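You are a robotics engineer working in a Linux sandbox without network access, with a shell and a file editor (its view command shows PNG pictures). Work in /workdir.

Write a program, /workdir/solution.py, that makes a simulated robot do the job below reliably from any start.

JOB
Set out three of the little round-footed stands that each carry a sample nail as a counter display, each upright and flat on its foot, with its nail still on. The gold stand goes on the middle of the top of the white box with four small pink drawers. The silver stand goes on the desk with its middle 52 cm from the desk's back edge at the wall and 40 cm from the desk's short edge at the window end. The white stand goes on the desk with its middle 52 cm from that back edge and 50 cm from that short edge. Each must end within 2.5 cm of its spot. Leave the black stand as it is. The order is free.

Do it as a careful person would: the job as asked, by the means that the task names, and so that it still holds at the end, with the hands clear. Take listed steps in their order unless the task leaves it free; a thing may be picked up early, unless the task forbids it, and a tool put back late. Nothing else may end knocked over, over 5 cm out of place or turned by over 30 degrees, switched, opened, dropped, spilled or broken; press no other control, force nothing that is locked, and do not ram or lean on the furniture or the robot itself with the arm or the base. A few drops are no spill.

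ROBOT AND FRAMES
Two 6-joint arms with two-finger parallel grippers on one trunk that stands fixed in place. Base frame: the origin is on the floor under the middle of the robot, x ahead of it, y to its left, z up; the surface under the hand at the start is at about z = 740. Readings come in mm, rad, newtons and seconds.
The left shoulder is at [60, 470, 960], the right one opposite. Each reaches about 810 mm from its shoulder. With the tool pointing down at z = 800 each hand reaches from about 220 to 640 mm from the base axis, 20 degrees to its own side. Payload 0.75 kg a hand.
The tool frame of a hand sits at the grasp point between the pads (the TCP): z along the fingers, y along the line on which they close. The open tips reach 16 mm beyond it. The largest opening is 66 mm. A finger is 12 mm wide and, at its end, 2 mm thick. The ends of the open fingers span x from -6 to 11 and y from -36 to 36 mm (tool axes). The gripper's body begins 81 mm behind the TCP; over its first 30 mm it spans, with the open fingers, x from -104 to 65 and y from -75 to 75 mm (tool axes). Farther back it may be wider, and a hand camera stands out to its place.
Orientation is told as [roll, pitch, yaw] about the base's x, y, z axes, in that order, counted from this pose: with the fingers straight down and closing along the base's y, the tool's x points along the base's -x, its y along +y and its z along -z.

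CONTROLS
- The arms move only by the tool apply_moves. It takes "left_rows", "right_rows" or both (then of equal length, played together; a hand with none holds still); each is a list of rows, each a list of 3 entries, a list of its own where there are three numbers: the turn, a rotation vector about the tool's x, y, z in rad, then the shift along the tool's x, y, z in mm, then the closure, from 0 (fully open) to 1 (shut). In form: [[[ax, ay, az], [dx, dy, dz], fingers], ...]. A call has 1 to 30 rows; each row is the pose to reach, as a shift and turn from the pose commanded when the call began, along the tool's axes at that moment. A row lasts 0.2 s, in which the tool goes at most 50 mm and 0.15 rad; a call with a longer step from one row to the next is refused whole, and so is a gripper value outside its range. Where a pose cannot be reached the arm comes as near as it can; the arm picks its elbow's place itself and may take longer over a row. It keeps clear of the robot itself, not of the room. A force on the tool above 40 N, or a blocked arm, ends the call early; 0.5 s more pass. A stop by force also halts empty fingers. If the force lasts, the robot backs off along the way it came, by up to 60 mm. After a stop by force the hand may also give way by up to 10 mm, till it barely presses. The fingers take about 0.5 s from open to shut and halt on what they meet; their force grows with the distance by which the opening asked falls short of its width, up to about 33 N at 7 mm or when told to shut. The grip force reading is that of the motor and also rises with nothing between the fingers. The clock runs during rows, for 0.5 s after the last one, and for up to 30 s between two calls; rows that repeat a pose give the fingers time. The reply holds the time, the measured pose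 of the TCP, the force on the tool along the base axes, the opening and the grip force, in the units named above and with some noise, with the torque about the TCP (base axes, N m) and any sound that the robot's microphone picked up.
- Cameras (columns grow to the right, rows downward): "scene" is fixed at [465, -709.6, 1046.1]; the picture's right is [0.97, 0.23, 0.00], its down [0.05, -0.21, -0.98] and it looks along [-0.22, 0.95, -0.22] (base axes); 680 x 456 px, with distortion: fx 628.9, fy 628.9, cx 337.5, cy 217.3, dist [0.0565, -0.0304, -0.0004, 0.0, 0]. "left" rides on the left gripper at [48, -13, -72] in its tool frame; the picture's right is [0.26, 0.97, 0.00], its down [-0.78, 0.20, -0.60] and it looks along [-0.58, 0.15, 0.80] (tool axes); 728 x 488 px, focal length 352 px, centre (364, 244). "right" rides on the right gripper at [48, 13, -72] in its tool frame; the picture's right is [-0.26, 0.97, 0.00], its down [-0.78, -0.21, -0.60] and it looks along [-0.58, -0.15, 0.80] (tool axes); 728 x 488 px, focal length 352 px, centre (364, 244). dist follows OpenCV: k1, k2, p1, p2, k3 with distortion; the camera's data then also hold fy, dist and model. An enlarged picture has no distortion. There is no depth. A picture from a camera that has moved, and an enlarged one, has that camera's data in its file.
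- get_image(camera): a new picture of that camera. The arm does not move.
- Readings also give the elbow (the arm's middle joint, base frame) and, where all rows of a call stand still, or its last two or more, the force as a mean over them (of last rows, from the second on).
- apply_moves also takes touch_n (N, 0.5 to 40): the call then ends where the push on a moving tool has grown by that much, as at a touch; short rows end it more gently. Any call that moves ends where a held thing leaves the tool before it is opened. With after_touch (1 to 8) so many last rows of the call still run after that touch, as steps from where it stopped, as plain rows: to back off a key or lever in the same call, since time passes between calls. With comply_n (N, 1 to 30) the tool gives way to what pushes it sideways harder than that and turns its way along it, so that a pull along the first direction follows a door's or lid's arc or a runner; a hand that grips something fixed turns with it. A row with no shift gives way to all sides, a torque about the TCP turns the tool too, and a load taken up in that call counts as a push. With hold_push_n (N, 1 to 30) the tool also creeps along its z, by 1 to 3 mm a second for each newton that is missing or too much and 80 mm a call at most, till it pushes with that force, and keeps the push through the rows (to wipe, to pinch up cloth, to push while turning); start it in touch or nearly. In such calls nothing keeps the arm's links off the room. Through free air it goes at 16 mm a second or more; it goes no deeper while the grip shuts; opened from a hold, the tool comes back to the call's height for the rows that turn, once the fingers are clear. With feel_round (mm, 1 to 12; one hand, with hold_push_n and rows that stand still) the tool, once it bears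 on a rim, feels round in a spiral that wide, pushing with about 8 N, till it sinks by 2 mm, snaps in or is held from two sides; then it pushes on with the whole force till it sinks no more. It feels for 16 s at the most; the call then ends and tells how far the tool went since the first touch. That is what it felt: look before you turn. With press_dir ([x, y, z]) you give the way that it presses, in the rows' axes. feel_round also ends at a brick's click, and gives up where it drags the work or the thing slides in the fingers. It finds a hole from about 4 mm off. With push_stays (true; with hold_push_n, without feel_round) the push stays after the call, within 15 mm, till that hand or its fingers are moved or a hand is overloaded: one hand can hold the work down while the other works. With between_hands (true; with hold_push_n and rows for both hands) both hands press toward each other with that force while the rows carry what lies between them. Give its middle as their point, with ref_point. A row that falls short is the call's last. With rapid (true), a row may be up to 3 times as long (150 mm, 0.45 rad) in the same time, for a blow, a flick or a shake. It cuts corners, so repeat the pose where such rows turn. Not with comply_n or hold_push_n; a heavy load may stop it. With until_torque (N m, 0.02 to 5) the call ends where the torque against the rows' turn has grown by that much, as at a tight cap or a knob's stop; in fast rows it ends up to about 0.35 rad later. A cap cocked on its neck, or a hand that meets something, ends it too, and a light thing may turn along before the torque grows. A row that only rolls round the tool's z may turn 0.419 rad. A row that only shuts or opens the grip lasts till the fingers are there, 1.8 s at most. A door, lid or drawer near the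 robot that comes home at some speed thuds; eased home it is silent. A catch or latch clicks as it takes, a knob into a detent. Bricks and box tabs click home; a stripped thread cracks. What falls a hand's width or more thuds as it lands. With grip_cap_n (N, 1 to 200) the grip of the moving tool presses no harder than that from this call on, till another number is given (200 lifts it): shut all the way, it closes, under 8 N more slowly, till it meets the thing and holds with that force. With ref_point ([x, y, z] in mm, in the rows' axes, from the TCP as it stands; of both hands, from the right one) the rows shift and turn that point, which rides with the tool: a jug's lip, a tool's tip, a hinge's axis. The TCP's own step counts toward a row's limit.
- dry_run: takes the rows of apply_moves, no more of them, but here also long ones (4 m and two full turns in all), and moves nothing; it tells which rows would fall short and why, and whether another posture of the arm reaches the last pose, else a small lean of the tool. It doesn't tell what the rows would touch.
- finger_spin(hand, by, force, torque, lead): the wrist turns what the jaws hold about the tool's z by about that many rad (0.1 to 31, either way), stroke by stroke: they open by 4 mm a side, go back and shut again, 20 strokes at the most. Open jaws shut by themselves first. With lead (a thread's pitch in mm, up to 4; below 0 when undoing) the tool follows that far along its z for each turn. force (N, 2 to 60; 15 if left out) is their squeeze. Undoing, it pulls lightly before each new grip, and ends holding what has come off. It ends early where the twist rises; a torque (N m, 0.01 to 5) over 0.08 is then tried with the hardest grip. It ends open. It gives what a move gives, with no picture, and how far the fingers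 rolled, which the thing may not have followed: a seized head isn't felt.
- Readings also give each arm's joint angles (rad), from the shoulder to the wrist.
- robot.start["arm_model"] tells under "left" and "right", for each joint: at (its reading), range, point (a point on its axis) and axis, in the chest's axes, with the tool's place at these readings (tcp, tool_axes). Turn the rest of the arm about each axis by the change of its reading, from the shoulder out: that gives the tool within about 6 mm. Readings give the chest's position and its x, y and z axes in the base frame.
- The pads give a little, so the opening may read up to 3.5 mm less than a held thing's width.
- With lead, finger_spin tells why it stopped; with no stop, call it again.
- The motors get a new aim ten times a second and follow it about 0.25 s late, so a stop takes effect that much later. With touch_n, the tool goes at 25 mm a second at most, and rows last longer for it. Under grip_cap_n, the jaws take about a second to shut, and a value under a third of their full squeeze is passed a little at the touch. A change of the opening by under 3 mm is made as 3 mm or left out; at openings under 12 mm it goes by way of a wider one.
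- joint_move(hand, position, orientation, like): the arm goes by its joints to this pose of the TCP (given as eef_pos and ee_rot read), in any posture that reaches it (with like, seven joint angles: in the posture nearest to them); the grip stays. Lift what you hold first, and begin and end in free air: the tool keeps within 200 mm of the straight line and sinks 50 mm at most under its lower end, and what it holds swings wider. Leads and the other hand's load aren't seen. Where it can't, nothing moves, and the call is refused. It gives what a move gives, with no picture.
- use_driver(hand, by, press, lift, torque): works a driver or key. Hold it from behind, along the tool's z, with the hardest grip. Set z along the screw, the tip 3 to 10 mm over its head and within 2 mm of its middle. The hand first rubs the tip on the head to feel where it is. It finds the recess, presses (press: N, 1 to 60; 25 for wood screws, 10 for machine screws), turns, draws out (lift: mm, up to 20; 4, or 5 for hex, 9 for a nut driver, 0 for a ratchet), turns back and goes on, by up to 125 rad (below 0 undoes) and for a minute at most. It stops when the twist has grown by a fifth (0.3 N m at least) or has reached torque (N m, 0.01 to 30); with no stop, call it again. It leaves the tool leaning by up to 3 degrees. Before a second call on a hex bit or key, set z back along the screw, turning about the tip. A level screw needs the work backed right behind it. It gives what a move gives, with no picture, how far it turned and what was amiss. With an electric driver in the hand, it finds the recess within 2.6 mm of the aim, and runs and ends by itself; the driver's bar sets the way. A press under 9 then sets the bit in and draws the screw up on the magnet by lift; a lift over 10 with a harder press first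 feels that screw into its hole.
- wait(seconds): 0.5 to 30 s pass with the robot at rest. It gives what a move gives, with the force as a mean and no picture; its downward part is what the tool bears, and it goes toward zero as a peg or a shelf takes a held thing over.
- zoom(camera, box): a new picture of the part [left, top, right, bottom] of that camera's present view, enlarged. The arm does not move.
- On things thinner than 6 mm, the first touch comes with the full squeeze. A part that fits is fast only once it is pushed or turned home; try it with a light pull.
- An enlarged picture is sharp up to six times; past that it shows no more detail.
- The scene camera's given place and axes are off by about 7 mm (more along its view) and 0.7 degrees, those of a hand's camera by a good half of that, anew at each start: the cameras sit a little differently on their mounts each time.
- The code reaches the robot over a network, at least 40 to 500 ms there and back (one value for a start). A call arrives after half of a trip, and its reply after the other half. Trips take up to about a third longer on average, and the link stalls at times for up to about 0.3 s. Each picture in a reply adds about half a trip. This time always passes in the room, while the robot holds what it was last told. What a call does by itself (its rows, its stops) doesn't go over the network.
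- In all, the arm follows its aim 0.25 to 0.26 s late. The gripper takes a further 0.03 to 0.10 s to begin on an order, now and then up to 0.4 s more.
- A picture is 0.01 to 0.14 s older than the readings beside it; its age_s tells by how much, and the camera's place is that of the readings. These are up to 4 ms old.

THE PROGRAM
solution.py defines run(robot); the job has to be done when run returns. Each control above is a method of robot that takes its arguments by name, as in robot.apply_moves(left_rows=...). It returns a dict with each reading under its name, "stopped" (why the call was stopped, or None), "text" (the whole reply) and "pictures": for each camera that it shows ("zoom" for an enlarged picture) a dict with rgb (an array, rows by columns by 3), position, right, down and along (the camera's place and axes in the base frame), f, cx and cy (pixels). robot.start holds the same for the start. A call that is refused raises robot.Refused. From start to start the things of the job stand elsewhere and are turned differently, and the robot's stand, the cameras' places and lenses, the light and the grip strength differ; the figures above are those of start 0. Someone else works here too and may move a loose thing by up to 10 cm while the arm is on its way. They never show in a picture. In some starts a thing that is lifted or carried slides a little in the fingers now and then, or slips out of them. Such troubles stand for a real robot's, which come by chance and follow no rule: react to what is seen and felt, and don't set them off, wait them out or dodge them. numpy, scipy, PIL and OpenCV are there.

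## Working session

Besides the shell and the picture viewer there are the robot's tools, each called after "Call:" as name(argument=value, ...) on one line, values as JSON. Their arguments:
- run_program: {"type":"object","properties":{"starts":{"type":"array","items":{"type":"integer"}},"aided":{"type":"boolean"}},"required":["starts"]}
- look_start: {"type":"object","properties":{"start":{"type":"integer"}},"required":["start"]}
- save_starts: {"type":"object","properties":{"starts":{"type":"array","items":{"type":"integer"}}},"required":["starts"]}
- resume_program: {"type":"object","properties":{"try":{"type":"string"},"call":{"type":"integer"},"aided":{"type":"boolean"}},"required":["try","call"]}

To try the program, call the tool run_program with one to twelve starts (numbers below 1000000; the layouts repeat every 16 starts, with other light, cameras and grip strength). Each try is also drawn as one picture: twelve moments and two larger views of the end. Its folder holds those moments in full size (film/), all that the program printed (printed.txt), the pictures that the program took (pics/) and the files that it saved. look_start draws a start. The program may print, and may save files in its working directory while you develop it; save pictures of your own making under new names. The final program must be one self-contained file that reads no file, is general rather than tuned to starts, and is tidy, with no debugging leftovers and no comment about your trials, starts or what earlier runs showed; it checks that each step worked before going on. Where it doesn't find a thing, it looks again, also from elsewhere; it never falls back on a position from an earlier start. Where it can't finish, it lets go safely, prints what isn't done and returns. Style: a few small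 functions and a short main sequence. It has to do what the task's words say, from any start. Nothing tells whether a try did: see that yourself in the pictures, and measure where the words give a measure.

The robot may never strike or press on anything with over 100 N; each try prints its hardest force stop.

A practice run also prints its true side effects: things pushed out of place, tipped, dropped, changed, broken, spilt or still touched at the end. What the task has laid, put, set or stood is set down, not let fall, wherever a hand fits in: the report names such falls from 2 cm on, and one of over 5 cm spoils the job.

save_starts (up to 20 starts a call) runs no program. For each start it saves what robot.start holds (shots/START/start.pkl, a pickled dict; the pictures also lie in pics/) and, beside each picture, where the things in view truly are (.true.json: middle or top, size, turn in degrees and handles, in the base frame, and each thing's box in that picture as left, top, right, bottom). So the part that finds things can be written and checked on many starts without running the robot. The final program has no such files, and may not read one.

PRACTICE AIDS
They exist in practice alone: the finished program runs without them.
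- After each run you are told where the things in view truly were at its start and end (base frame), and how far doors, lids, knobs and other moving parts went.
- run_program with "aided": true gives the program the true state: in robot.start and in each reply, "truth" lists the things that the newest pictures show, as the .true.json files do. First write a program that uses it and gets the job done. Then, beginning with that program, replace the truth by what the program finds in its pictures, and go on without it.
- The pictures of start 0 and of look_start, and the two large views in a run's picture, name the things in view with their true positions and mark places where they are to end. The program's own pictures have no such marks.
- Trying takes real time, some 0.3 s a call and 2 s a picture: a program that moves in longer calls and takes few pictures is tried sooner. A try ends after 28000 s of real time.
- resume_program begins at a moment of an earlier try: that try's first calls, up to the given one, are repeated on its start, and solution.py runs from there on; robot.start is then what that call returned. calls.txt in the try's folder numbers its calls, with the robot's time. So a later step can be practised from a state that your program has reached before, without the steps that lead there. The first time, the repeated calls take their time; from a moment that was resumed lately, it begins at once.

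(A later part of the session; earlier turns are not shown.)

View /tmp/a.png

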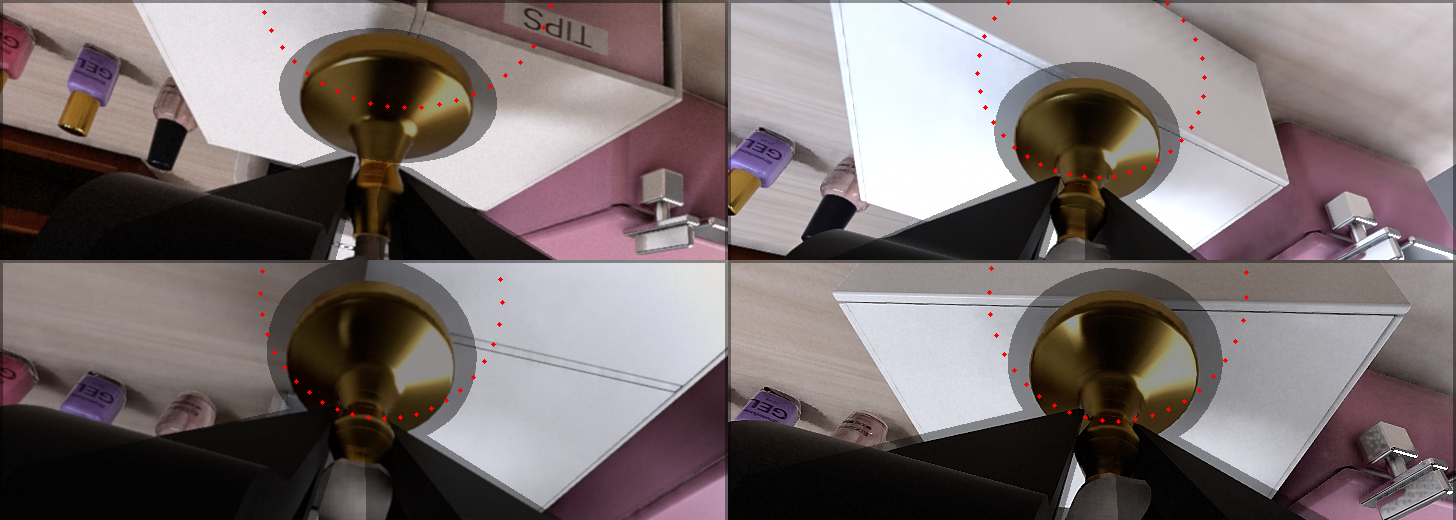

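```bash
cd /workdir; cat build.sh; cat -n dev/main.py | sed -n 1,430p
```

```text
#!/bin/bash
# dev: main + logging harness ; final: strip note() and DEV lines
if [ "$1" = final ]; then grep -v -e '^ *note(' -e '# DEV$' dev/main.py > solution.py; else cat dev/main.py dev/harness.py > solution.py; fi
python3 -m py_compile solution.py && wc -l solution.py
     1	"""Set the gold, silver and white nail stands out as a counter display.
     2	
     3	The left hand's camera surveys the desk; the desk's own edges set its axes right.
     4	Each stand is taken by the bulb of its stem under the eye of a hand camera, carried
     5	low and set down by feel. A new survey then checks it and shows what is left to do.
     6	Lengths are in mm, in the base frame.
     7	"""
     8	from collections import namedtuple
     9	from contextlib import contextmanager
    10	
    11	import cv2
    12	import numpy as np
    13	from scipy.ndimage import median_filter
    14	from scipy.spatial.transform import Rotation
    15	
    16	DESK_SPOTS = {"silver": (520, 400), "white": (520, 500)}  # from the back edge, from the window end
    17	ORDER = "silver", "white", "gold"
    18	CLOSE_ENOUGH = 11, 11, 14, 17, 17, 20  # for a stand that has been tried 0, 1, 2, ... times
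    19	
    20	DESK_Z = 740.0
    21	WALL_SHADOW = 5  # the wood's colour fades out this far short of the back edge
    22	BOX_SIZE = np.array([167.0, 112.0, 91.0])
    23	STAND_RADIUS, STAND_HEIGHT, BULB_HEIGHT, NAIL_HEIGHT = 22, 47, 28.5, 45.5
    24	# Rings of a stand: height, radius, first and last bearing from the side that faces the camera, marks.
    25	FOOT_ARCS = [(0.5, 22, -85, 85, 16), (5.3, 22, -70, 70, 10), (5, 21.8, 95, 150, 7), (5, 21.8, -150, -95, 7)]
    26	STEM_ARCS = [(12.4, 8.3, -90, 90, 7), (19.6, 4.5, -50, 50, 3), (27.8, 7.6, -105, 105, 10), (36.5, 3.8, 0, 0, 0)]
    27	
    28	UP = np.array([0.0, 0.0, 1.0])
    29	FLAT = np.array([1.0, 1.0, 0.0])
    30	FINGERS_DOWN = np.diag([-1.0, 1.0, -1.0])
    31	PAD = np.array([3.0, 0.0, 4.0])  # middle of the pads, tool frame
    32	APPROACH = np.array([-0.2, 0.0, 1.0])  # keeps a stand in the hand camera's sight, tool frame
    33	WIDE_OPEN, WORK_OPENING, GRIP_FORCE = 66, 48, 15  # open fingers must not be able to pinch a foot
    34	HAND_LENGTH, WRIST_REACH = 200, 565
    35	TRUNK_FRONT, TRUNK_TOP = 177, 840
    36	TRAVEL_Z = DESK_Z + 215
    37	# Where the left hand surveys from: place and yaw; and the leans that sweep its camera over the desk.
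    38	VIEWPOINTS = [((210, 110, 1140), -4), ((230, 50, 1090), 2), ((215, 170, 1170), -10), ((215, 60, 1130), -13)]
    39	EDGE_LEAN, SWEEP = -4, [(22, 0), (22, -16), (14, -16), (6, -16), (-3, -16)]
    40	
    41	
    42	class Trouble(Exception):
    43	    """A step did not work out."""
    44	
    45	
    46	Stand = namedtuple("Stand", "foot yaw")
    47	Scene = namedtuple("Scene", "corner box stands")
    48	Plan = namedtuple("Plan", "arm pick place")
    49	
    50	
    51	# ---- Numerical helpers ----
    52	
    53	def unit(v):
    54	    return v / np.linalg.norm(v, axis=-1, keepdims=True)
    55	
    56	
    57	def heading(angle):
    58	    return np.stack([np.cos(angle), np.sin(angle), np.zeros_like(angle)], -1)
    59	
    60	
    61	def circle(radius):
    62	    return radius * heading(np.linspace(0, 2 * np.pi, 36, endpoint=False))
    63	
    64	
    65	def apart(a, b):
    66	    """Distance in the plane of the desk."""
    67	    return np.linalg.norm(a[..., :2] - b[..., :2], axis=-1)
    68	
    69	
    70	def attitude(yaw, lean):
    71	    """Tool axes for a yaw and an outward lean of the fingers, in degrees."""
    72	    return Rotation.from_euler("xyz", [0, -lean, yaw], degrees=True).as_matrix() @ FINGERS_DOWN
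    73	
    74	
    75	def grid(*axes):
    76	    return np.stack(np.meshgrid(*axes, indexing="ij"), -1).reshape(-1, len(axes))
    77	
    78	
    79	def around(guess, spread, count=3000):
    80	    return guess + np.random.default_rng(0).uniform(-1, 1, (count, len(spread))) * spread
    81	
    82	
    83	def in_chunks(score, rows):
    84	    return np.concatenate([score(part) for part in np.array_split(rows, len(rows) // 4000 + 1)])
    85	
    86	
    87	def maximise(score, trials, rounds=30, size=200):
    88	    """Breed the best of the trial rows, within their bounds; return the best row and its score."""
    89	    rng = np.random.default_rng(0)
    90	    values, low, high = in_chunks(score, trials), trials.min(0), trials.max(0)
    91	    for _ in range(rounds):
    92	        keep = np.argsort(-values)[:size // 4]
    93	        a, b, c = trials[rng.choice(keep, (3, size))]
    94	        fresh = np.clip(a + rng.uniform(0.05, 0.8, (size, 1)) * (b - c), low, high)
    95	        trials, values = np.vstack([trials[keep], fresh]), np.r_[values[keep], score(fresh)]
    96	    return trials[values.argmax()], values.max()
    97	
    98	
    99	# ---- Pictures; pixel places and directions are complex numbers, column + 1j * row ----
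   100	
   101	def smooth(channel, blur=1.5):
   102	    return cv2.GaussianBlur(channel, (0, 0), blur)
   103	
   104	
   105	def gradient(channel, blur):
   106	    rows, columns = np.gradient(smooth(channel, blur))
   107	    return columns + 1j * rows
   108	
   109	
   110	def local_peak(size, blur):
   111	    return cv2.dilate(np.float32(size), np.ones((2 * round(1.5 * blur) + 1,) * 2))
   112	
   113	
   114	def sample(field, pixels):
   115	    """Field values at a table of pixel places; zero outside the picture."""
   116	    if np.iscomplexobj(field):
   117	        return sample(field.real, pixels) + 1j * sample(field.imag, pixels)
   118	    return cv2.remap(np.float32(field), np.float32(pixels.real), np.float32(pixels.imag), cv2.INTER_LINEAR)
   119	
   120	
   121	class View:
   122	    """A hand camera's picture, with its place and axes."""
   123	
   124	    def __init__(self, picture, tcp):
   125	        self.rgb, self.tcp = np.float32(picture["rgb"]), tcp
   126	        self.f, self.centre = picture["f"], complex(picture["cx"] - 0.5, picture["cy"] - 0.5)
   127	        self.pos = np.array(picture["position"], float)
   128	        self.axes = np.array([picture["right"], picture["down"], picture["along"]], float)
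   129	        self.turned = np.eye(3)
   130	        red, green, blue = np.log(self.rgb + 15).transpose(2, 0, 1)
   131	        self.light, self.warmth, self.pinkness = (red + green + blue) / 3, red - blue, (red + blue) / 2 - green
   132	        self.free = np.pad(np.ones(np.subtract(red.shape, 6), np.float32), 3)
   133	
   134	    def project(self, points):
   135	        seen = (points - self.pos) @ self.axes.T
   136	        return self.centre + self.f * (seen[..., 0] + 1j * seen[..., 1]) / np.maximum(seen[..., 2], 1)
   137	
   138	    def turn(self, axes):
   139	        """Turn the camera about the grasp point so that these axes become the base's."""
   140	        self.axes, self.turned = self.axes @ axes, self.turned @ axes
   141	        self.pos = self.tcp + (self.pos - self.tcp) @ axes
   142	
   143	    def hide(self, points):
   144	        pixels = self.project(points)
   145	        hull = cv2.convexHull(np.int32(np.c_[pixels.real, pixels.imag]))
   146	        cv2.fillConvexPoly(self.free, hull, 0)
   147	        cv2.polylines(self.free, [hull], True, 0, round(self.f / 25))
   148	
   149	    def values(self, channel, points):
   150	        """The channel at those of the points that are in sight."""
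   151	        pixels = self.project(points)[None]
   152	        seen = sample(self.free, pixels) > 0.99
   153	        return sample(channel, pixels)[seen] if seen.any() else np.zeros(1)
   154	
   155	    def edges(self, blur):
   156	        """Edge strength (0 to 1) whose phase is twice the direction across the edge."""
   157	        field = gradient(self.light, blur) ** 2 + (2.5 * gradient(self.warmth, blur)) ** 2
   158	        return self.free * field / (local_peak(abs(field), blur) + (0.012 / blur) ** 2)
   159	
   160	    def match(self, edges, points, tangents):
   161	        """How well each outline point lies on an edge that runs along its tangent (-1 to 1)."""
   162	        pixels = self.project(points)
   163	        along = self.project(points + tangents) - pixels
   164	        return -(sample(edges, pixels) * np.exp(-2j * np.angle(along))).real
   165	
   166	
   167	def finger_edges(side, opening):
   168	    """Corners of a finger's silhouette in the tool frame, from its root round the tip and back."""
   169	    corners = np.array([[22.6, 24.8, -49], [7.1, 3.9, 16], [7.1, 0, 16], [-2.1, 0, 16], [-27.7, 6.8, -59],
   170	                        [-10, 40, -75]])
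   171	    return (corners + [0, opening / 2, 0]) * [1, side, 1]
   172	
   173	
   174	def camera_seat(view, tool, opening):
   175	    """How far the camera truly sits from its given place (tool axes), and how well the open fingers then fit."""
   176	    points, outward = [], []
   177	    for side in (-1, 1):
   178	        root, tip, inner, lower, lower_root, _ = finger_edges(side, opening) @ tool.T + view.tcp
   179	        for start, end, share, count in (tip, root, 0.4, 12), (inner, lower, 1, 6), (lower, lower_root, 0.4, 12):
   180	            line = np.linspace(start, start + share * (end - start), count + 2)[1:-1]
   181	            pixels = view.project(line)
   182	            normal = 1j * (pixels[-1] - pixels[0])
   183	            inside = view.project((tip + root + lower + lower_root) / 4) - pixels[0]
   184	            points += list(line)
   185	            outward += [-normal / abs(normal) * np.sign((inside / normal).real)] * count
   186	
   187	    def score(shifts):
   188	        pixels = view.project(np.array(points) - (shifts @ tool.T)[:, None])
   189	        return (sample(slope, pixels) * np.conj(outward)).real.mean(1)
   190	
   191	    seat = np.zeros(3)
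   192	    for blur, spread, count in (3, 16, 30000), (1.5, 2, 1000):
   193	        slope = gradient(view.light, blur)
   194	        slope /= local_peak(abs(slope), blur) + 0.2 / blur
   195	        seat, fit = maximise(score, around(seat, [spread] * 3, count))
   196	    return seat, fit
   197	
   198	
   199	# ---- The desk ----
   200	
   201	def desk_colour(view):
   202	    """Typical light and warmth of the desk's wood in this view."""
   203	    wood = grid(np.arange(240, 600, 10), np.arange(-350, 350, 10), [DESK_Z])
   204	    return [np.median(view.values(channel, wood)) for channel in (view.light, view.warmth)]
   205	
   206	
   207	def border_fields(view, blur):
   208	    """Steps onto the desk: from something darker, and from something greyer."""
   209	    light, warmth = desk_colour(view)
   210	    vivid = (smooth(view.warmth) > warmth + 0.3) | (smooth(view.light) < light - 1.1)
   211	    brighter, warmer = gradient(np.exp(view.light - light), blur), gradient(view.warmth, blur)
   212	    brighter /= local_peak(abs(brighter), blur) + 0.12 / blur
   213	    warmer *= (1 - local_peak(vivid, 1.5 * blur)) / (local_peak(abs(warmer), blur) + 0.025 / blur)
   214	    return view.free * brighter, view.free * warmer
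   215	
   216	
   217	def border_support(view, fields, lines, inward):
   218	    """Share of each line's points that lie on a step onto the desk."""
   219	    pixels = view.project(lines)
   220	    normal = 1j * np.gradient(pixels, axis=-1)
   221	    normal *= np.sign(((view.project(lines + inward) - pixels) * normal.conj()).real)
   222	    return np.max([(sample(field, pixels) * np.exp(-1j * np.angle(normal))).real for field in fields], 0).mean(-1)
   223	
   224	
   225	def find_border(view, fields, inward, span, place, spread, skew):
   226	    """Best straight border with the desk on this side; returns the plane of sight to it and its support."""
   227	    axis = np.argmax(np.abs(inward))
   228	
   229	    def lines(rows):
   230	        points = np.full((len(rows), 120, 3), DESK_Z)
   231	        points[..., 1 - axis] = np.linspace(*span, 120)
   232	        points[..., axis] = rows[:, :1] + rows[:, 1:] * np.linspace(-1, 1, 120)
   233	        return points
   234	
   235	    best, support = maximise(lambda rows: border_support(view, fields, lines(rows), inward),
   236	                             around([place, 0], [spread, skew]), rounds=15)
   237	    return unit(np.cross(*(lines(best[None])[0, [0, -1]] - view.pos))), support
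   238	
   239	
   240	def find_corner(view):
   241	    """Set the view right by the desk's front, back and window-end edges; return the corner of the last two."""
   242	    front, back, end, depth = 220, 1100, 450, 260
   243	    limits = (170, 70), (380, 130), (250, 35)
   244	    for blur in 3, 2, 1.3:
   245	        brighter, warmer = border_fields(view, blur)
   246	        either = [brighter, warmer] if blur < 3 else [brighter]
   247	        planes, support = zip(find_border(view, [brighter], [1, 0, 0], (end - 600, end), front, *limits[0]),
   248	                              find_border(view, [warmer], [-1, 0, 0], (end - 600, end), back, *limits[1]),
   249	                              find_border(view, either, [0, -1, 0], (front, front + depth), end, *limits[2]))
   250	        y = unit(np.cross(planes[0], planes[1]))
   251	        x = unit(np.cross(y, planes[2]))
   252	        x, y = x * np.sign(x[0]), y * np.sign(y[1])
   253	        axes = np.c_[x, y, np.cross(x, y)]
   254	        view.turn(axes)
   255	        if not Rotation.from_matrix(view.turned).magnitude() < 0.2:
   256	            return None
   257	        front, back, end = [view.pos[k] + n[2] * (view.pos[2] - DESK_Z) / n[k]
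   258	                            for n, k in zip(planes @ axes, (0, 0, 1))]
   259	        limits, depth = ((8, 8), (20, 20), (25, 25)), back - front
   260	    note("corner", [front, back, end], support, Rotation.from_matrix(view.turned).as_rotvec(degrees=True))
   261	    return np.array([back, end, DESK_Z]) if np.all(np.greater(support, [0.17, 0.2, 0.14])) else None
   262	
   263	
   264	def work_area(corner, step):
   265	    """The x and y values over the front half of the desk, where the hands reach."""
   266	    return np.arange(TRUNK_FRONT, corner[0] - 410, step), np.arange(-450, corner[1], step)
   267	
   268	
   269	def align(view, corner):
   270	    """Turn the view a little, so that the desk's edges run from the known corner."""
   271	    steps = np.linspace(0, 1, 120)[:, None]
   272	    back, end = corner - steps * [0, 600, 0], corner - steps * [800, 0, 0]
   273	
   274	    def score(rows):
   275	        turns = Rotation.from_rotvec(-rows, degrees=True).as_matrix()
   276	        return (border_support(view, [warmer], view.tcp + (back - view.tcp) @ turns, [-1, 0, 0])
   277	                + border_support(view, [brighter, warmer], view.tcp + (end - view.tcp) @ turns, [0, -1, 0])
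   278	                - 0.02 * (rows ** 2).sum(1))
   279	
   280	    brighter, warmer = border_fields(view, 1.5)
   281	    best, support = maximise(score, around(np.zeros(3), [2, 2, 2], 1500), rounds=12)
   282	    note("align", best, support)
   283	    view.turn(Rotation.from_rotvec(best, degrees=True).as_matrix())
   284	
   285	
   286	# ---- The box; a box is x, y, z of the middle of its top, and its yaw ----
   287	
   288	def box_points(boxes, spots):
   289	    """Places of spots (-1 to 1 along both sides) on the tops of these boxes."""
   290	    along, across = (spots * BOX_SIZE[:2] / 2).T[..., None]
   291	    return boxes[:, None, :3] + along * heading(boxes[:, 3:]) + across * heading(boxes[:, 3:] + np.pi / 2)
   292	
   293	
   294	def beyond_box(box, points):
   295	    """How far the points lie beyond the box's ends, sides and top; below zero within."""
   296	    local = (points - box[:3]) @ Rotation.from_rotvec(box[3] * UP).as_matrix()
   297	    return np.concatenate([abs(local[..., :2]) - BOX_SIZE[:2] / 2, local[..., 2:]], -1)
   298	
   299	
   300	def box_score(view, blur):
   301	    """A score for box tops: a bright outline round a plain face."""
   302	    steps = np.linspace(-0.92, 0.92, 12)
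   303	    rim = np.vstack([grid([-1, 1], steps), grid([-1, 1], steps)[:, ::-1]])
   304	    onward = rim + 0.01 * np.trunc(rim[:, ::-1]) * [1, -1]
   305	    face = grid(np.linspace(-0.86, 0.86, 8), np.linspace(-0.8, 0.8, 5))
   306	    slope = gradient(view.light - view.pinkness, blur)
   307	    slope *= view.free / (local_peak(abs(slope), blur) + 0.02 / blur)
   308	    not_gold = view.free * (1 - local_peak(view.warmth - 2 * view.pinkness > 0.8, 3))
   309	
   310	    def score(boxes):
   311	        pixels = view.project(box_points(boxes, face))
   312	        weights = sample(not_gold, pixels) + 1e-6
   313	        flaws = 3 * np.maximum(sample(view.pinkness, pixels) - 0.06, 0)
   314	        for values in sample(view.light, pixels), 3 * sample(view.warmth, pixels):
   315	            flaws += abs(values - np.average(values, 1, weights)[:, None])
   316	        pixels = view.project(box_points(boxes, rim))
   317	        inward = (sample(slope, pixels) * np.exp(-1j * np.angle(view.project(box_points(boxes, onward)) - pixels))).imag
   318	        sides = (inward * abs(inward)).reshape(len(boxes), 4, -1).mean(2)
   319	        return np.sort(sides) @ [0.3, 0.4, 0.2, 0.1] - np.average(flaws, 1, weights)
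   320	
   321	    return score
   322	
   323	
   324	def find_box(view, corner):
   325	    trials = grid(*work_area(corner, 14), [DESK_Z + BOX_SIZE[2]], np.arange(0, 3.3, 0.15))
   326	    box, fit = maximise(box_score(view, 5), trials, rounds=8)
   327	    for blur, spread in (4, [8, 8, 0, 0.1]), (2, [4, 4, 0, 0.04]):
   328	        box, fit = maximise(box_score(view, blur), around(box, spread, 800), rounds=10)
   329	    note("box", box, fit)
   330	    return box, fit
   331	
   332	
   333	def edge_near(view, spot):
   334	    """Whether the surface round the spot shows a step in shade, as at the edge of the box; seams do not count."""
   335	    shade = cv2.morphologyEx(smooth(view.light, 1), cv2.MORPH_CLOSE, np.ones((15, 15)))
   336	    patch = grid(np.arange(-40, 41), np.arange(-40, 41), [0])
   337	    steps = view.values(abs(gradient(shade, 2)), spot + patch[np.linalg.norm(patch, axis=1) < 38])
   338	    view.step = 10 * np.percentile(steps, 98)  # DEV
   339	    return np.percentile(steps, 98) > 0.024
   340	
   341	
   342	# ---- The stands ----
   343	
   344	def arc_marks(arcs):
   345	    """Rows of height, radius and bearing along the arcs."""
   346	    return np.array([(z, r, bearing) for z, r, *sweep in arcs for bearing in np.radians(np.linspace(*sweep))])
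   347	
   348	
   349	def stem_marks(ray):
   350	    """Marks where a line of sight grazes the stem."""
   351	    marks = []
   352	    for (z0, r0, *_), (z1, r1, *_) in zip(STEM_ARCS, STEM_ARCS[1:]):
   353	        graze = (r1 - r0) / (z1 - z0) * ray[2] / np.hypot(*ray[:2])
   354	        if abs(graze) < 0.45:
   355	            marks += [(z0 + t * (z1 - z0), r0 + t * (r1 - r0), side * np.arccos(graze))
   356	                      for t in (0.2, 0.5, 0.8) for side in (-1, 1)]
   357	    return np.reshape(marks, (-1, 3))
   358	
   359	
   360	def stand_outline(view, marks, feet, ups=UP[None]):
   361	    """Points and tangents of the marks on stands with these foot middles and axes."""
   362	    feet, ups = feet[:, None], unit(ups)[:, None]
   363	    side = unit(np.cross(ups, view.pos - feet))
   364	    front = np.cross(side, ups)
   365	    height, radius, bearing = marks.T[..., None]
   366	    cos, sin = np.cos(bearing), np.sin(bearing)
   367	    return feet + height * ups + radius * (cos * front + sin * side), 0.1 * (cos * side - sin * front)
   368	
   369	
   370	def colour_of(view, foot):
   371	    """Name of the colour of a stand's foot, judged against what lies round it; None if it is none of theirs."""
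   372	    x, y, _ = view.pos - foot
   373	    on, off = foot + 9 * UP + 15 * heading(np.arctan2(y, x) + np.linspace(-2, 2, 31)), foot + circle(36)
   374	    light, warmth = [view.values(channel, on) - np.median(view.values(channel, off))
   375	                     for channel in (smooth(view.light, 1), smooth(view.warmth, 1))]
   376	    glitter = abs(np.diff(light, 2)).sum() / len(light)
   377	    view.colour = np.median(light), np.median(warmth), 10 * glitter, np.percentile(light, 80)  # DEV
   378	    if np.median(warmth) > 0.35:
   379	        return "gold"
   380	    if np.percentile(light, [50, 80]).mean() < -1.05:
   381	        return "black"
   382	    if glitter > 0.06:
   383	        return "silver"
   384	    return "white" if np.median(light) - 2 * np.median(warmth) > 0.04 else None
   385	
   386	
   387	def fit_stand(view, foot, across, deep):
   388	    """Foot middle and axis of the stand near this place, and how well it fits."""
   389	    ray = unit(view.pos - foot)
   390	    side = unit(np.cross(UP, ray))
   391	    basis = np.array([side, np.cross(side, UP), ray])
   392	    marks = np.vstack([arc_marks(FOOT_ARCS + STEM_ARCS), stem_marks(ray)])
   393	    millimetre = view.f / np.linalg.norm(view.pos - foot)
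   394	
   395	    def score(rows):
   396	        feet = foot + rows[:, :3] @ basis
   397	        doubt = 2 * (rows[:, 3:5] ** 2).sum(1) + 0.0004 * (feet[:, 2] - foot[2]) ** 2
   398	        return view.match(edges, *stand_outline(view, marks, feet, rows[:, 3:])).mean(1) - doubt
   399	
   400	    pose = np.r_[0, 0, 0, UP]
   401	    for blur, spread in (millimetre, [across, across, deep, 0, 0, 0]), (1.5, [2, 3, min(deep, 7), 0.12, 0.12, 0]):
   402	        edges = view.edges(blur)
   403	        pose, fit = maximise(score, around(pose, spread, 5000 + 20 * int(spread[0]) ** 2))
   404	    return foot + pose[:3] @ basis, unit(pose[3:]), fit
   405	
   406	
   407	def fit_nail(view, top):
   408	    """Direction of the nail about this point, and how well its outline fits."""
   409	    along, across = (np.sign(circle(1)) * abs(circle(1)) ** 0.6).T[:2, :, None]
   410	    edges = view.edges(1.5)
   411	
   412	    def score(rows):
   413	        points = (rows[:, None, :3] + 13 * along * (heading(rows[:, 3:]) + 0.14 * UP)
   414	                  + 7 * across * heading(rows[:, 3:] + np.pi / 2))
   415	        tangents = 0.02 * (np.roll(points, -1, 1) - np.roll(points, 1, 1))
   416	        return np.average(view.match(edges, points, tangents), 1, np.linalg.norm(tangents, axis=-1))
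   417	
   418	    best, fit = maximise(score, around([*top, 0], [2, 2, 1, np.pi]))
   419	    return best[3], fit
   420	
   421	
   422	def likely_feet(view, corner, box, count=10):
   423	    """Places on the desk and the box that look most like the foot of a stand, best first."""
   424	    edges, marks = view.edges(1.2), arc_marks(FOOT_ARCS)
   425	    feet = grid(*work_area(corner, 3), [DESK_Z])
   426	    feet[beyond_box(box, feet).max(1) < 0, 2] = box[2]
   427	    values = in_chunks(lambda part: view.match(edges, *stand_outline(view, marks, part)).mean(1), feet)
   428	    for _ in range(count):
   429	        foot, likeness = feet[values.argmax()], values.max()
   430	        values[apart(feet, foot) < 30] = -1
```

```bash
cd /workdir; cat -n dev/main.py | sed -n 430,900p
```

```text
   430	        values[apart(feet, foot) < 30] = -1
   431	        if len(view.values(view.light, foot + grid([-18, 18], [-18, 18], [0, STAND_HEIGHT]))) >= 7:
   432	            yield foot, likeness
   433	
   434	
   435	def find_stands(arm, view, corner, box, stands):
   436	    """Add the stands in this view that are not yet known, if an enlarged picture shows them upright with a nail."""
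   437	    for guess, likeness in likely_feet(view, corner, box):
   438	        note("  cand", guess, likeness, colour_of(view, guess), view.colour)
   439	        if any(apart(guess, stand.foot) < 35 for stand in stands.values()):
   440	            continue
   441	        if likeness < (0.35 if "silver" in stands or colour_of(view, guess) is None else 0.24):
   442	            continue
   443	        close = arm.enlarge(view, guess + 20 * UP)
   444	        foot, up, fit = fit_stand(close, guess, 7, 0)
   445	        yaw, nail_fit = fit_nail(close, foot + NAIL_HEIGHT * up)
   446	        name = colour_of(close, foot)
   447	        note("zoomed", name, foot, up, fit, close.colour, "nail", np.degrees(yaw), nail_fit)
   448	        if name and min(fit, nail_fit) > 0.28 and fit + nail_fit > 0.72:
   449	            stands.setdefault(name, Stand(foot, yaw))
   450	
   451	
   452	# ---- The arms ----
   453	
   454	class Arm:
   455	    """One arm with its camera. The joints are soft, so every move starts from the measured pose."""
   456	
   457	    def __init__(self, robot, name):
   458	        self.robot, self.name, self.side = robot, name, 1 if name == "left" else -1
   459	        self.shoulder = np.array([60.0, 470.0 * self.side, 960.0])
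   460	        self.closure, self.seat, self.seat_fit = 0.0, np.zeros(3), 0
   461	        self.read(robot.start)
   462	        self.calibrate(robot.start["pictures"][name])
   463	
   464	    def read(self, reply):
   465	        self.tcp = np.array(reply[self.name + "_eef_pos"], float)
   466	        self.tool = Rotation.from_euler("xyz", reply[self.name + "_ee_rot"]).as_matrix() @ FINGERS_DOWN
   467	        self.opening = reply[self.name + "_opening"]
   468	
   469	    def play(self, shift, turn=np.zeros(3), stride=30, **options):
   470	        """One call: a shift along the base's axes and a turn about the tool's, then a short rest."""
   471	        count = int(max(np.linalg.norm(shift) / stride, np.linalg.norm(turn) / 0.1)) + 1
   472	        shares = list(np.arange(1, min(count, 29) + 1) / count)
   473	        rows = [[(turn * share).tolist(), (shift @ self.tool * share).tolist(), self.closure]
   474	                for share in shares + shares[-1:]]
   475	        try:
   476	            reply = self.robot.apply_moves(**{self.name + "_rows": rows}, **options)
   477	        except self.robot.Refused as refusal:
   478	            raise Trouble(f"a move of the {self.name} arm was refused: {refusal}") from refusal
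   479	        self.read(reply)
   480	        if reply["stopped"]:
   481	            raise Trouble(f"the {self.name} arm was stopped: {reply['stopped']}")
   482	
   483	    def move(self, target, tool=None, within=15, stride=30):
   484	        """Go to the pose, pushing on where friction holds the arm back."""
   485	        tool, gain = self.tool if tool is None else tool, 1
   486	        for _ in range(8):
   487	            start = self.tcp
   488	            self.play(gain * (target - start), Rotation.from_matrix(self.tool.T @ tool).as_rotvec(), stride)
   489	            left = np.linalg.norm(target - self.tcp)
   490	            if left < within:
   491	                return
   492	            gain = 1.7 if 0.7 * np.linalg.norm(target - start) < left < 6 else 1
   493	        if left > within + 10:
   494	            raise Trouble(f"the {self.name} arm cannot get where it has to")
   495	
   496	    def grip(self, opening):
   497	        self.closure = 1 - opening / WIDE_OPEN
   498	        for _ in range(2):
   499	            self.play(np.zeros(3), grip_cap_n=GRIP_FORCE)
   500	
   501	    def rise(self):
   502	        if self.tcp[2] < TRAVEL_Z - 20:
   503	            self.move(self.tcp * FLAT + TRAVEL_Z * UP, within=25)
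   504	
   505	    def park(self):
   506	        place = np.array([250.0, 400.0 * self.side, DESK_Z + 300])
   507	        if np.linalg.norm(self.tcp - place) > 40:
   508	            self.rise()
   509	            self.closure = 0.0
   510	            self.move(place, attitude(0, 0), within=30)
   511	
   512	    def calibrate(self, picture):
   513	        """Keep the camera's seat from the picture that has shown the fingers best."""
   514	        seat, fit = camera_seat(View(picture, self.tcp), self.tool, self.opening)
   515	        if fit > self.seat_fit:
   516	            self.seat, self.seat_fit = seat, fit
   517	            note("seat", self.name, seat, fit)
   518	
   519	    def view(self, picture):
   520	        view = View(picture, self.tcp)
   521	        view.pos += self.tool @ self.seat
   522	        for side in (-1, 1):
   523	            view.hide(finger_edges(side, self.opening) @ self.tool.T + self.tcp)
   524	        return view
   525	
   526	    def look(self):
   527	        picture = self.robot.get_image(camera=self.name)["pictures"][self.name]
   528	        if self.closure < 1:
   529	            self.calibrate(picture)
   530	        return self.view(picture)
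   531	
   532	    def enlarge(self, view, point):
   533	        """A new, enlarged picture of the part of the view round this point."""
   534	        size, pixel = np.array(view.light.shape[::-1]), view.project(point)
   535	        corner = np.clip([pixel.real, pixel.imag] - size / 8, 0, size * 3 / 4).astype(int)
   536	        reply = self.robot.zoom(camera=self.name, box=np.r_[corner, corner + size // 4].tolist())
   537	        close = self.view(reply["pictures"]["zoom"])
   538	        close.turn(view.turned)
   539	        return close
   540	
   541	
   542	# ---- Surveying ----
   543	
   544	def sight_corner(arm, place, yaw):
   545	    """Look at the desk's edges from this viewpoint; return the corrected view and the corner, or None."""
   546	    arm.rise()
   547	    arm.closure = 0.0
   548	    arm.move(np.array(place, float), attitude(yaw, EDGE_LEAN))
   549	    view = arm.look()
   550	    return view, find_corner(view)
   551	
   552	
   553	def measure_corner(left, right):
   554	    """The desk's back corner at the window end, once two viewpoints agree on it."""
   555	    right.park()
   556	    corners = []
   557	    for viewpoint in VIEWPOINTS[1::-1] + VIEWPOINTS[2:] + VIEWPOINTS:
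   558	        _, corner = sight_corner(left, *viewpoint)
   559	        if corner is not None:
   560	            for other in corners:
   561	                if apart(corner, other) < 15:
   562	                    return (corner + other) / 2
   563	            corners.append(corner)
   564	    raise Trouble("the desk's edges were not found")
   565	
   566	
   567	def sweep(arm, place, yaw, known_corner):
   568	    """Views over the desk from one viewpoint, far to near, each set right by the desk's edges."""
   569	    first, corner = sight_corner(arm, place, yaw)
   570	    if corner is None or apart(corner, known_corner) > 18:
   571	        return
   572	    for lean, turn in SWEEP:
   573	        arm.move(np.array(place, float), attitude(yaw + turn, lean))
   574	        view = arm.look()
   575	        view.turn(first.turned)
   576	        align(view, corner)
   577	        yield view, corner
   578	
   579	
   580	def survey(left, right, known_corner):
   581	    """Find the box and the four stands, going on to other viewpoints while something is missing."""
   582	    right.park()
   583	    box, box_fit, stands = None, 0.28, {}
   584	    for viewpoint in VIEWPOINTS:
   585	        for view, corner in sweep(left, *viewpoint, known_corner):
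   586	            box, box_fit = max((box, box_fit), find_box(view, corner), key=lambda found: found[1])
   587	            if box is not None:
   588	                find_stands(left, view, corner, box, stands)
   589	            if len(stands) == 4:
   590	                break
   591	        if set(ORDER) <= set(stands):
   592	            return Scene((corner + known_corner) / 2, box, stands)
   593	    if box is None:
   594	        raise Trouble("the white box was not found")
   595	    return Scene(known_corner, box, stands)
   596	
   597	
   598	def spot_of(scene, name):
   599	    return scene.corner + [WALL_SHADOW, 0, 0] - [*DESK_SPOTS[name], 0] if name in DESK_SPOTS else scene.box[:3]
   600	
   601	
   602	def unfinished(scene, tries):
   603	    return [name for name in ORDER if name not in scene.stands
   604	            or apart(scene.stands[name].foot, spot_of(scene, name)) > CLOSE_ENOUGH[tries[name]]]
   605	
   606	
   607	def next_stand(scene, tries):
   608	    """Of the stands that are out of place, in sight and have a free spot: the one that was tried least."""
   609	    ready = [name for name in unfinished(scene, tries)
   610	             if name in scene.stands and tries[name] < len(CLOSE_ENOUGH) - 1
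   611	             and all(other == name or apart(stand.foot, spot_of(scene, name)) > 60
   612	                     for other, stand in scene.stands.items())]
   613	    return min(ready, key=tries.get, default=None)
   614	
   615	
   616	# ---- Planning ----
   617	
   618	def grasp_point(foot, tool, up=UP):
   619	    return foot + BULB_HEIGHT * up - tool @ PAD
   620	
   621	
   622	def hand_hull():
   623	    """Points round the working fingers, the gripper's body and its camera, in the tool frame."""
   624	    depth, x, y = grid(np.arange(0, 100, 12), [-1, 0, 1], [-1, 1]).T
   625	    fingers = np.c_[2.5 + x * (4.5 + 0.29 * depth), y * (WORK_OPENING / 2 + 4 + 0.32 * depth), 16 - depth]
   626	    body = grid(np.linspace(-104, 65, 8), np.linspace(-70, 70, 7), [-81, -111])
   627	    return np.vstack([fingers, body, grid([30, 66], [-32, 0, 32], [-62])])
   628	
   629	
   630	def clearance(scene, name, points):
   631	    """Least distance of the points from the box, the other stands and the robot's trunk."""
   632	    beyond = [beyond_box(scene.box, points), points[:, ::2] - [TRUNK_FRONT, TRUNK_TOP]]
   633	    beyond += [np.c_[apart(points, stand.foot) - STAND_RADIUS, points[:, 2] - stand.foot[2] - STAND_HEIGHT]
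   634	               for other, stand in scene.stands.items() if other != name]
   635	    return min((np.linalg.norm(np.maximum(gaps, 0), axis=1) + np.minimum(gaps.max(1), 0)).min() for gaps in beyond)
   636	
   637	
   638	def awkwardness(scene, name, arm, foot, tool):
   639	    """Cost of holding the stand at this place: grows with a stretched arm and with little room for the hand."""
   640	    tcp = grasp_point(foot, tool)
   641	    stretch = np.linalg.norm(tcp - HAND_LENGTH * tool[:, 2] - arm.shoulder) - WRIST_REACH
   642	    squeeze = 22 - clearance(scene, name, tcp + hand_hull() @ tool.T)
   643	    return (max(stretch, 0) ** 2 + 2 * max(squeeze, 0) ** 2) / 10
   644	
   645	
   646	def plan_move(scene, name, arms):
   647	    """Choose the hand and its attitudes: closing across the nail, with one lean for taking and setting down."""
   648	    stand, spot = scene.stands[name], spot_of(scene, name)
   649	    nail = (np.degrees(stand.yaw) + 90) % 180 - 90
   650	    options = []
   651	    for arm in arms:
   652	        for lean, side, skew in grid(np.arange(12, 41, 4), [nail, nail - 180 * np.sign(nail)], [-15, 0, 15]):
   653	            pick = attitude(side + skew, lean)
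   654	            cost = awkwardness(scene, name, arm, stand.foot, pick) + abs(lean - 20) / 4 + abs(skew) + abs(side) / 10
   655	            for yaw in range(-90, 91, 10):
   656	                place = attitude(yaw, lean)
   657	                options.append((cost + awkwardness(scene, name, arm, spot, place) + abs(yaw - side) / 5,
   658	                                Plan(arm, pick, place)))
   659	    cost, plan = min(options, key=lambda option: option[0])
   660	    note("plan", name, cost, plan.arm.name, *[Rotation.from_matrix(t @ FINGERS_DOWN).as_euler("xyz", degrees=True) for t in plan[1:]])
   661	    if cost > 250:
   662	        raise Trouble(f"no hand has the reach and the room for the {name} stand")
   663	    return plan
   664	
   665	
   666	def carry_height(scene, name):
   667	    """Level for the foot that clears everything on the straight way to the spot."""
   668	    start, spot = scene.stands[name].foot, spot_of(scene, name)
   669	    level = max(start[2], spot[2]) + 22
   670	    way = np.linspace(start, spot, 30)[3:-3] * FLAT
   671	    while clearance(scene, name, (way[:, None] + circle(STAND_RADIUS) + level * UP).reshape(-1, 3)) < 15:
   672	        level += 5
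   673	    return level
   674	
   675	
   676	# ---- Handling ----
   677	
   678	def take(arm, name, foot, tool):
   679	    """Close in on the stand, looking at each stage, and grip the bulb of its stem."""
   680	    up, planned = UP, tool
   681	    arm.rise()
   682	    arm.closure = 1 - WORK_OPENING / WIDE_OPEN
   683	    hover = grasp_point(foot, tool) - 100 * tool @ APPROACH
   684	    arm.move(hover * FLAT + max(TRAVEL_Z, hover[2]) * UP, tool)
   685	    for back, within, across in (100, 6, 36), (45, 3, 12), (12, 2, 7), (0, 1.5, 6), (0, 1.2, 5), (0, 1.2, 5):
   686	        arm.move(grasp_point(foot, tool, up) - back * tool @ APPROACH, tool, within, stride=5 + back / 4)
   687	        view = arm.look()
   688	        foot, up, fit = fit_stand(view, foot, across, 8 + back / 12)
   689	        miss = np.linalg.norm(grasp_point(foot, arm.tool, up) - arm.tcp)
   690	        note("servo", back, foot, np.degrees(up[:2]), fit, colour_of(view, foot), view.colour, "miss", (grasp_point(foot, arm.tool, up) - arm.tcp) @ arm.tool)
   691	        if fit < 0.22 or (back > 40 and colour_of(view, foot) != name):
   692	            raise Trouble(f"the {name} stand is not where it was")
   693	        if back == 45:
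   694	            tool = Rotation.from_rotvec(np.cross(UP, up)).as_matrix() @ planned
   695	        if miss < 2.5:
   696	            break
   697	    arm.grip(0)
   698	    check_hold(arm, name)
   699	
   700	
   701	def holds(arm):
   702	    return 8 < arm.opening < 20
   703	
   704	
   705	def check_hold(arm, name):
   706	    if not holds(arm):
   707	        raise Trouble(f"the {name} stand is not in the fingers")
   708	
   709	
   710	def carry(arm, name, target, tool):
   711	    """Go to the target in short legs, so that the soft arm keeps to the line."""
   712	    start, turn = arm.tcp, Rotation.from_matrix(arm.tool @ tool.T).as_rotvec()
   713	    for share in np.linspace(0, 1, int(np.linalg.norm(target - start) / 60) + 2)[1:]:
   714	        leg_tool = Rotation.from_rotvec(turn * (1 - share)).as_matrix() @ tool
   715	        arm.move(start + share * (target - start), leg_tool, within=4 if share == 1 else 8, stride=14)
   716	        check_hold(arm, name)
   717	
   718	
   719	def set_down(arm, name, target):
   720	    """Lower the stand in small steps until it stops sinking, and take the push off again."""
   721	    lag = 0
   722	    while lag < np.clip(4 + 1.5 * (arm.tcp[2] - target[2]), 4, 30):
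   723	        if arm.tcp[2] < target[2] - 14:
   724	            raise Trouble(f"nothing bears the {name} stand at its spot")
   725	        height = arm.tcp[2]
   726	        step = 3 if height < target[2] + 14 else 6
   727	        arm.play(np.clip(target - arm.tcp, -2, 2) * FLAT - step * UP)
   728	        check_hold(arm, name)
   729	        sunk = height - arm.tcp[2]
   730	        lag = 0 if sunk > 0.6 * step else lag + step - sunk
   731	    note("touch", arm.tcp - target)
   732	    arm.play((lag + 3) * UP)
   733	
   734	
   735	def let_go(arm):
   736	    """Open and go straight up: a soft arm that draws back dips at first, onto the stand's foot."""
   737	    arm.grip(WORK_OPENING)
   738	    arm.move(arm.tcp + 60 * UP, within=25, stride=8)
   739	
   740	
   741	def box_is_below(arm, spot):
   742	    """Whether the held stand hangs over a plain surface, well away from any edge."""
   743	    view, guess = arm.look(), arm.tcp + arm.tool @ PAD - BULB_HEIGHT * UP
   744	    foot, _, _ = fit_stand(view, guess, 12, 10)
   745	    view.hide(foot + 3 * UP + circle(STAND_RADIUS + 4))
   746	    note("STEP", str(edge_near(view, spot)), view.step, foot - guess)
   747	    return not edge_near(view, spot)
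   748	
   749	
   750	def deliver(scene, name, plan, doubted):
   751	    """Carry the held stand by the surveyed offset to its spot and set it down; failing that, put it back.
   752	
   753	    A spot on the box that was doubted once and then found again by a survey counts as certain.
   754	    """
   755	    arm, foot, spot = plan.arm, scene.stands[name].foot, spot_of(scene, name)
   756	    origin, origin_tool = arm.tcp, arm.tool
   757	    drift, level = origin - grasp_point(foot, plan.pick), carry_height(scene, name)
   758	    target = grasp_point(spot, plan.place) + drift
   759	    note("hold", drift, level, spot)
   760	    try:
   761	        carry(arm, name, origin + (level - foot[2]) * UP, origin_tool)
   762	        arm.look()  # DEV
   763	        carry(arm, name, target + (level - spot[2]) * UP, plan.place @ plan.pick.T @ origin_tool)
   764	        certain = name in DESK_SPOTS or any(apart(spot, other) < 12 for other in doubted)
   765	        if not certain and not box_is_below(arm, spot + drift):
   766	            doubted.append(spot)
   767	            raise Trouble("the white box is not where it was")
   768	        set_down(arm, name, target)
   769	    except Trouble:
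   770	        if holds(arm):
   771	            carry(arm, name, arm.tcp + (origin[2] + level - foot[2] - arm.tcp[2]) * UP, arm.tool)
   772	            carry(arm, name, origin + (level - foot[2]) * UP, origin_tool)
   773	            set_down(arm, name, origin)
   774	        raise
   775	
   776	
   777	def move_stand(scene, name, arms, doubted):
   778	    plan = plan_move(scene, name, arms)
   779	    for arm in arms:
   780	        if arm is not plan.arm:
   781	            arm.park()
   782	    try:
   783	        take(plan.arm, name, scene.stands[name].foot, plan.pick)
   784	        deliver(scene, name, plan, doubted)
   785	        plan.arm.look()  # DEV
   786	    finally:
   787	        let_go(plan.arm)
   788	        plan.arm.look()  # DEV
   789	
   790	
   791	@contextmanager
   792	def attempt():
   793	    """Report what goes wrong in a step, and go on after it."""
   794	    try:
   795	        yield
   796	    except Trouble as trouble:
   797	        note("TROUBLE", str(trouble))
   798	        print(f"Trouble: {trouble}.")
   799	
   800	
   801	def run(robot):
   802	    arms = Arm(robot, "left"), Arm(robot, "right")
   803	    todo, tries, doubted = ORDER, dict.fromkeys(ORDER, 0), []
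   804	    with attempt():
   805	        corner = measure_corner(*arms)
   806	        while True:
   807	            scene = survey(*arms, corner)
   808	            todo, name = unfinished(scene, tries), next_stand(scene, tries)
   809	            note("SCENE", scene.corner, scene.box, *[f"{n} {s.foot.round()}" for n, s in scene.stands.items()], todo)
   810	            if name is None:
   811	                break
   812	            tries[name] += 1
   813	            with attempt():
   814	                move_stand(scene, name, arms, doubted)
   815	    for arm in arms:
   816	        with attempt():
   817	            arm.park()
   818	    for name in todo:
   819	        print(f"Not done: the {name} stand was not seen upright on its spot with its nail on.")
```

```bash
cd /workdir; cat dev/t13.py; cat dev/faults.py; cat dev/harness.py; cat dev/res.py; ls; ls -t /workdir/*/ | head -40; ls -la /tmp/held2.pkl
```

```text
from replay import *
import re
from main import *
def nums(s): return np.array([float(x) for x in re.findall(r'-?\d+\.?\d*',s)])
if not os.path.exists('/tmp/held2.pkl'):
  H=[]
  for d in dirs('008*','009*'):
    L=open(d+'/log.txt').read().split('\n'); W={}
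    for k in [j for j,l in enumerate(L) if l.startswith('STEP')]:
        x=nums([l for l in L[:k] if l.startswith('hold')][-1]); W[int(L[k-1].split()[1])]=x[:3]+x[4:],nums(L[k])[1:]
    for i,n,a,v,T in pictures(d):
        if i in W: v.hide(a.tcp+a.tool@PAD-25.5*UP+W[i][1]+circle(26)); H.append((d,v,W[i][0],apart(np.array(T['gold practice stand']['centre']),true_box(T))))
  pickle.dump(H,open('/tmp/held2.pkl','wb'))
ims=[]
for d,v,spot,off in pickle.load(open('/tmp/held2.pkl','rb')):
    patch=grid(np.arange(-40,41),np.arange(-40,41),[0]); P=spot+patch[np.linalg.norm(patch,axis=1)<38]
    shade=cv2.morphologyEx(smooth(v.light,1),cv2.MORPH_CLOSE,np.ones((15,15)))
    w=v.values(smooth(v.warmth,3),P)
    print(d[5:],'%2d'%off,'%.3f'%np.percentile(v.values(abs(gradient(shade,2)),P),98),'%.3f'%np.percentile(v.values(abs(gradient(shade,1.5)-gradient(shade,4)),P),98),'warm range %.3f'%np.ptp(np.percentile(w,[7,93])),'wgrad %.4f'%np.percentile(v.values(abs(gradient(v.warmth,3)),P),97))
    if off>30:
        im=np.uint8(v.rgb*(0.6+0.4*v.free[...,None])).copy(); dots(im,v.project(spot+circle(38)),r=2); ims.append(im[:260])
sheet(ims,2)

# ---- injected faults ----
_count = {}; _ms = move_stand; _ch = check_hold; _drop = [None]
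def move_stand(scene, name, arms, doubted):
    k = _count[name] = _count.get(name, 0) + 1; _drop[0] = None
    if name == 'silver' and k == 1:
        s = scene.stands[name]; scene = scene._replace(stands={**scene.stands, name: s._replace(foot=s.foot + [30, -40, 0])})
    if name == 'white' and k == 1: _drop[0] = 3
    if name == 'gold' and k == 1:
        d = heading(scene.box[3] + np.pi / 2); d = d * np.sign(d @ (scene.stands[name].foot - scene.box[:3]))
        scene = scene._replace(box=scene.box + np.r_[52 * d, 0])
    if name == 'gold' and k == 2: _drop[0] = 4
    _ms(scene, name, arms, doubted)
def check_hold(arm, name):
    if _drop[0] is not None:
        _drop[0] -= 1
        if _drop[0] == 0: arm.grip(30); arm.grip(0); arm.look()
    _ch(arm, name)


# ---- development harness ----
import pickle, time
_OUT = open('log.txt', 'w'); _LOG = []; _N = [0]
def _f(x):
    if isinstance(x, str) or x is None: return str(x)
    try:
        a = np.asarray(x, float); return np.array2string(a, precision=2 if abs(a).max() < 4 else 1, suppress_small=True, floatmode='fixed')
    except Exception: return str(x)
def note(*a): print(*[_f(x) for x in a], file=_OUT, flush=True)
class _Spy:
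    def __init__(s, r): s.r, s.start, s.Refused = r, r.start, r.Refused
    def __getattr__(s, n):
        def call(**k):
            rep = getattr(s.r, n)(**k); _LOG.append((n, k, rep))
            if n == 'apply_moves':
                h = 'left' if 'left_rows' in k else 'right'
                note('      mv', len(_LOG).__str__(), h[0], rep['t'], k[h + '_rows'][-1][1], '->', rep[h + '_eef_pos'], np.degrees(rep[h + '_ee_rot']).round(1).tolist().__str__(), 'F', rep[h + '_wrist_force'], rep[h + '_opening'], rep[h + '_grasp_force'], rep['stopped'] or '',
                     *[l for l in rep['text'].split('\n') if l and not l.startswith(('left', 'right', 'chest', 't:'))])
            else:
                note('    pic', len(_LOG).__str__(), n, *['%s %s t%s y%s' % (t['name'][:6], t['centre'], t['tilt'], t['yaw']) for t in rep.get('truth') or [] if n != 'zoom' and ('practice stand' in t['name'] or 'organiser' in t['name'])])
            return rep
        return call
_run = run
def run(robot):
    t = time.process_time()
    try: _run(_Spy(robot))
    finally:
        note('cpu', time.process_time() - t); pickle.dump((robot.start, _LOG), open('log.pkl', 'wb'))
"""summary of aided runs"""
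import sys,glob,re,numpy as np
def nums(s): return np.array([float(x) for x in re.findall(r'-?\d+\.?\d*',s)])
for d in sum([sorted(glob.glob('runs/'+p)) for p in sys.argv[1:]],[]):
    L=open(d+'/log.txt').read().split('\n'); A={};B={}
    for l in L:
        for n,c,t in re.findall(r'(gold|silver|white|black|nail a)[ p]* \[(.*?)\] t(\d+)',l) if l.startswith('    pic') else []: A.setdefault(n,nums(c)); B[n]=np.r_[nums(c),int(t)]
    o=''
    if A:
        G=A['gold'][:2]; goal=dict(silver=G+[140,10],white=G+[140,-90],gold=B['nail a'][:2])
        o=' '.join('%s %s%s'%(n[0],(B[n][:2]-g).astype(int),' TILT%d'%B[n][3] if B[n][3] else '') for n,g in goal.items())+' boxmoved %d'%np.linalg.norm(A['nail a']-B['nail a'][:3])
    print(d[5:],o,'moves',sum(l.startswith('plan') for l in L),'pics',sum(l.startswith('    pic') for l in L),[l[5:] for l in L if l.startswith('STEP')],[l[8:] for l in L if l.startswith('TROUBLE')])
__pycache__
build.sh
dev
mont.py
pics
runs
shots
solution.py
start0
tools_truth.py
/workdir/runs/:
009_start141
009_start106
009_start136
009_start134
008_start106
008_start103
008_start108
008_start110
008_start112
008_start133
008_start111
008_start130
008_start131
008_start107
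008_start114
008_start97
007_start107
007_start97
007_start108
007_start105
007_start109
007_start102
007_start99
007_start103
007_start104
007_start100
007_start101
007_start106
006_start14
006_start0
006_start2
005_start6
005_start7
005_start3
005_start1
005_start8
005_start2
005_start11
005_start14
-rw-r--r-- 1 agent agent 208910866 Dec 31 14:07 /tmp/held2.pkl
```

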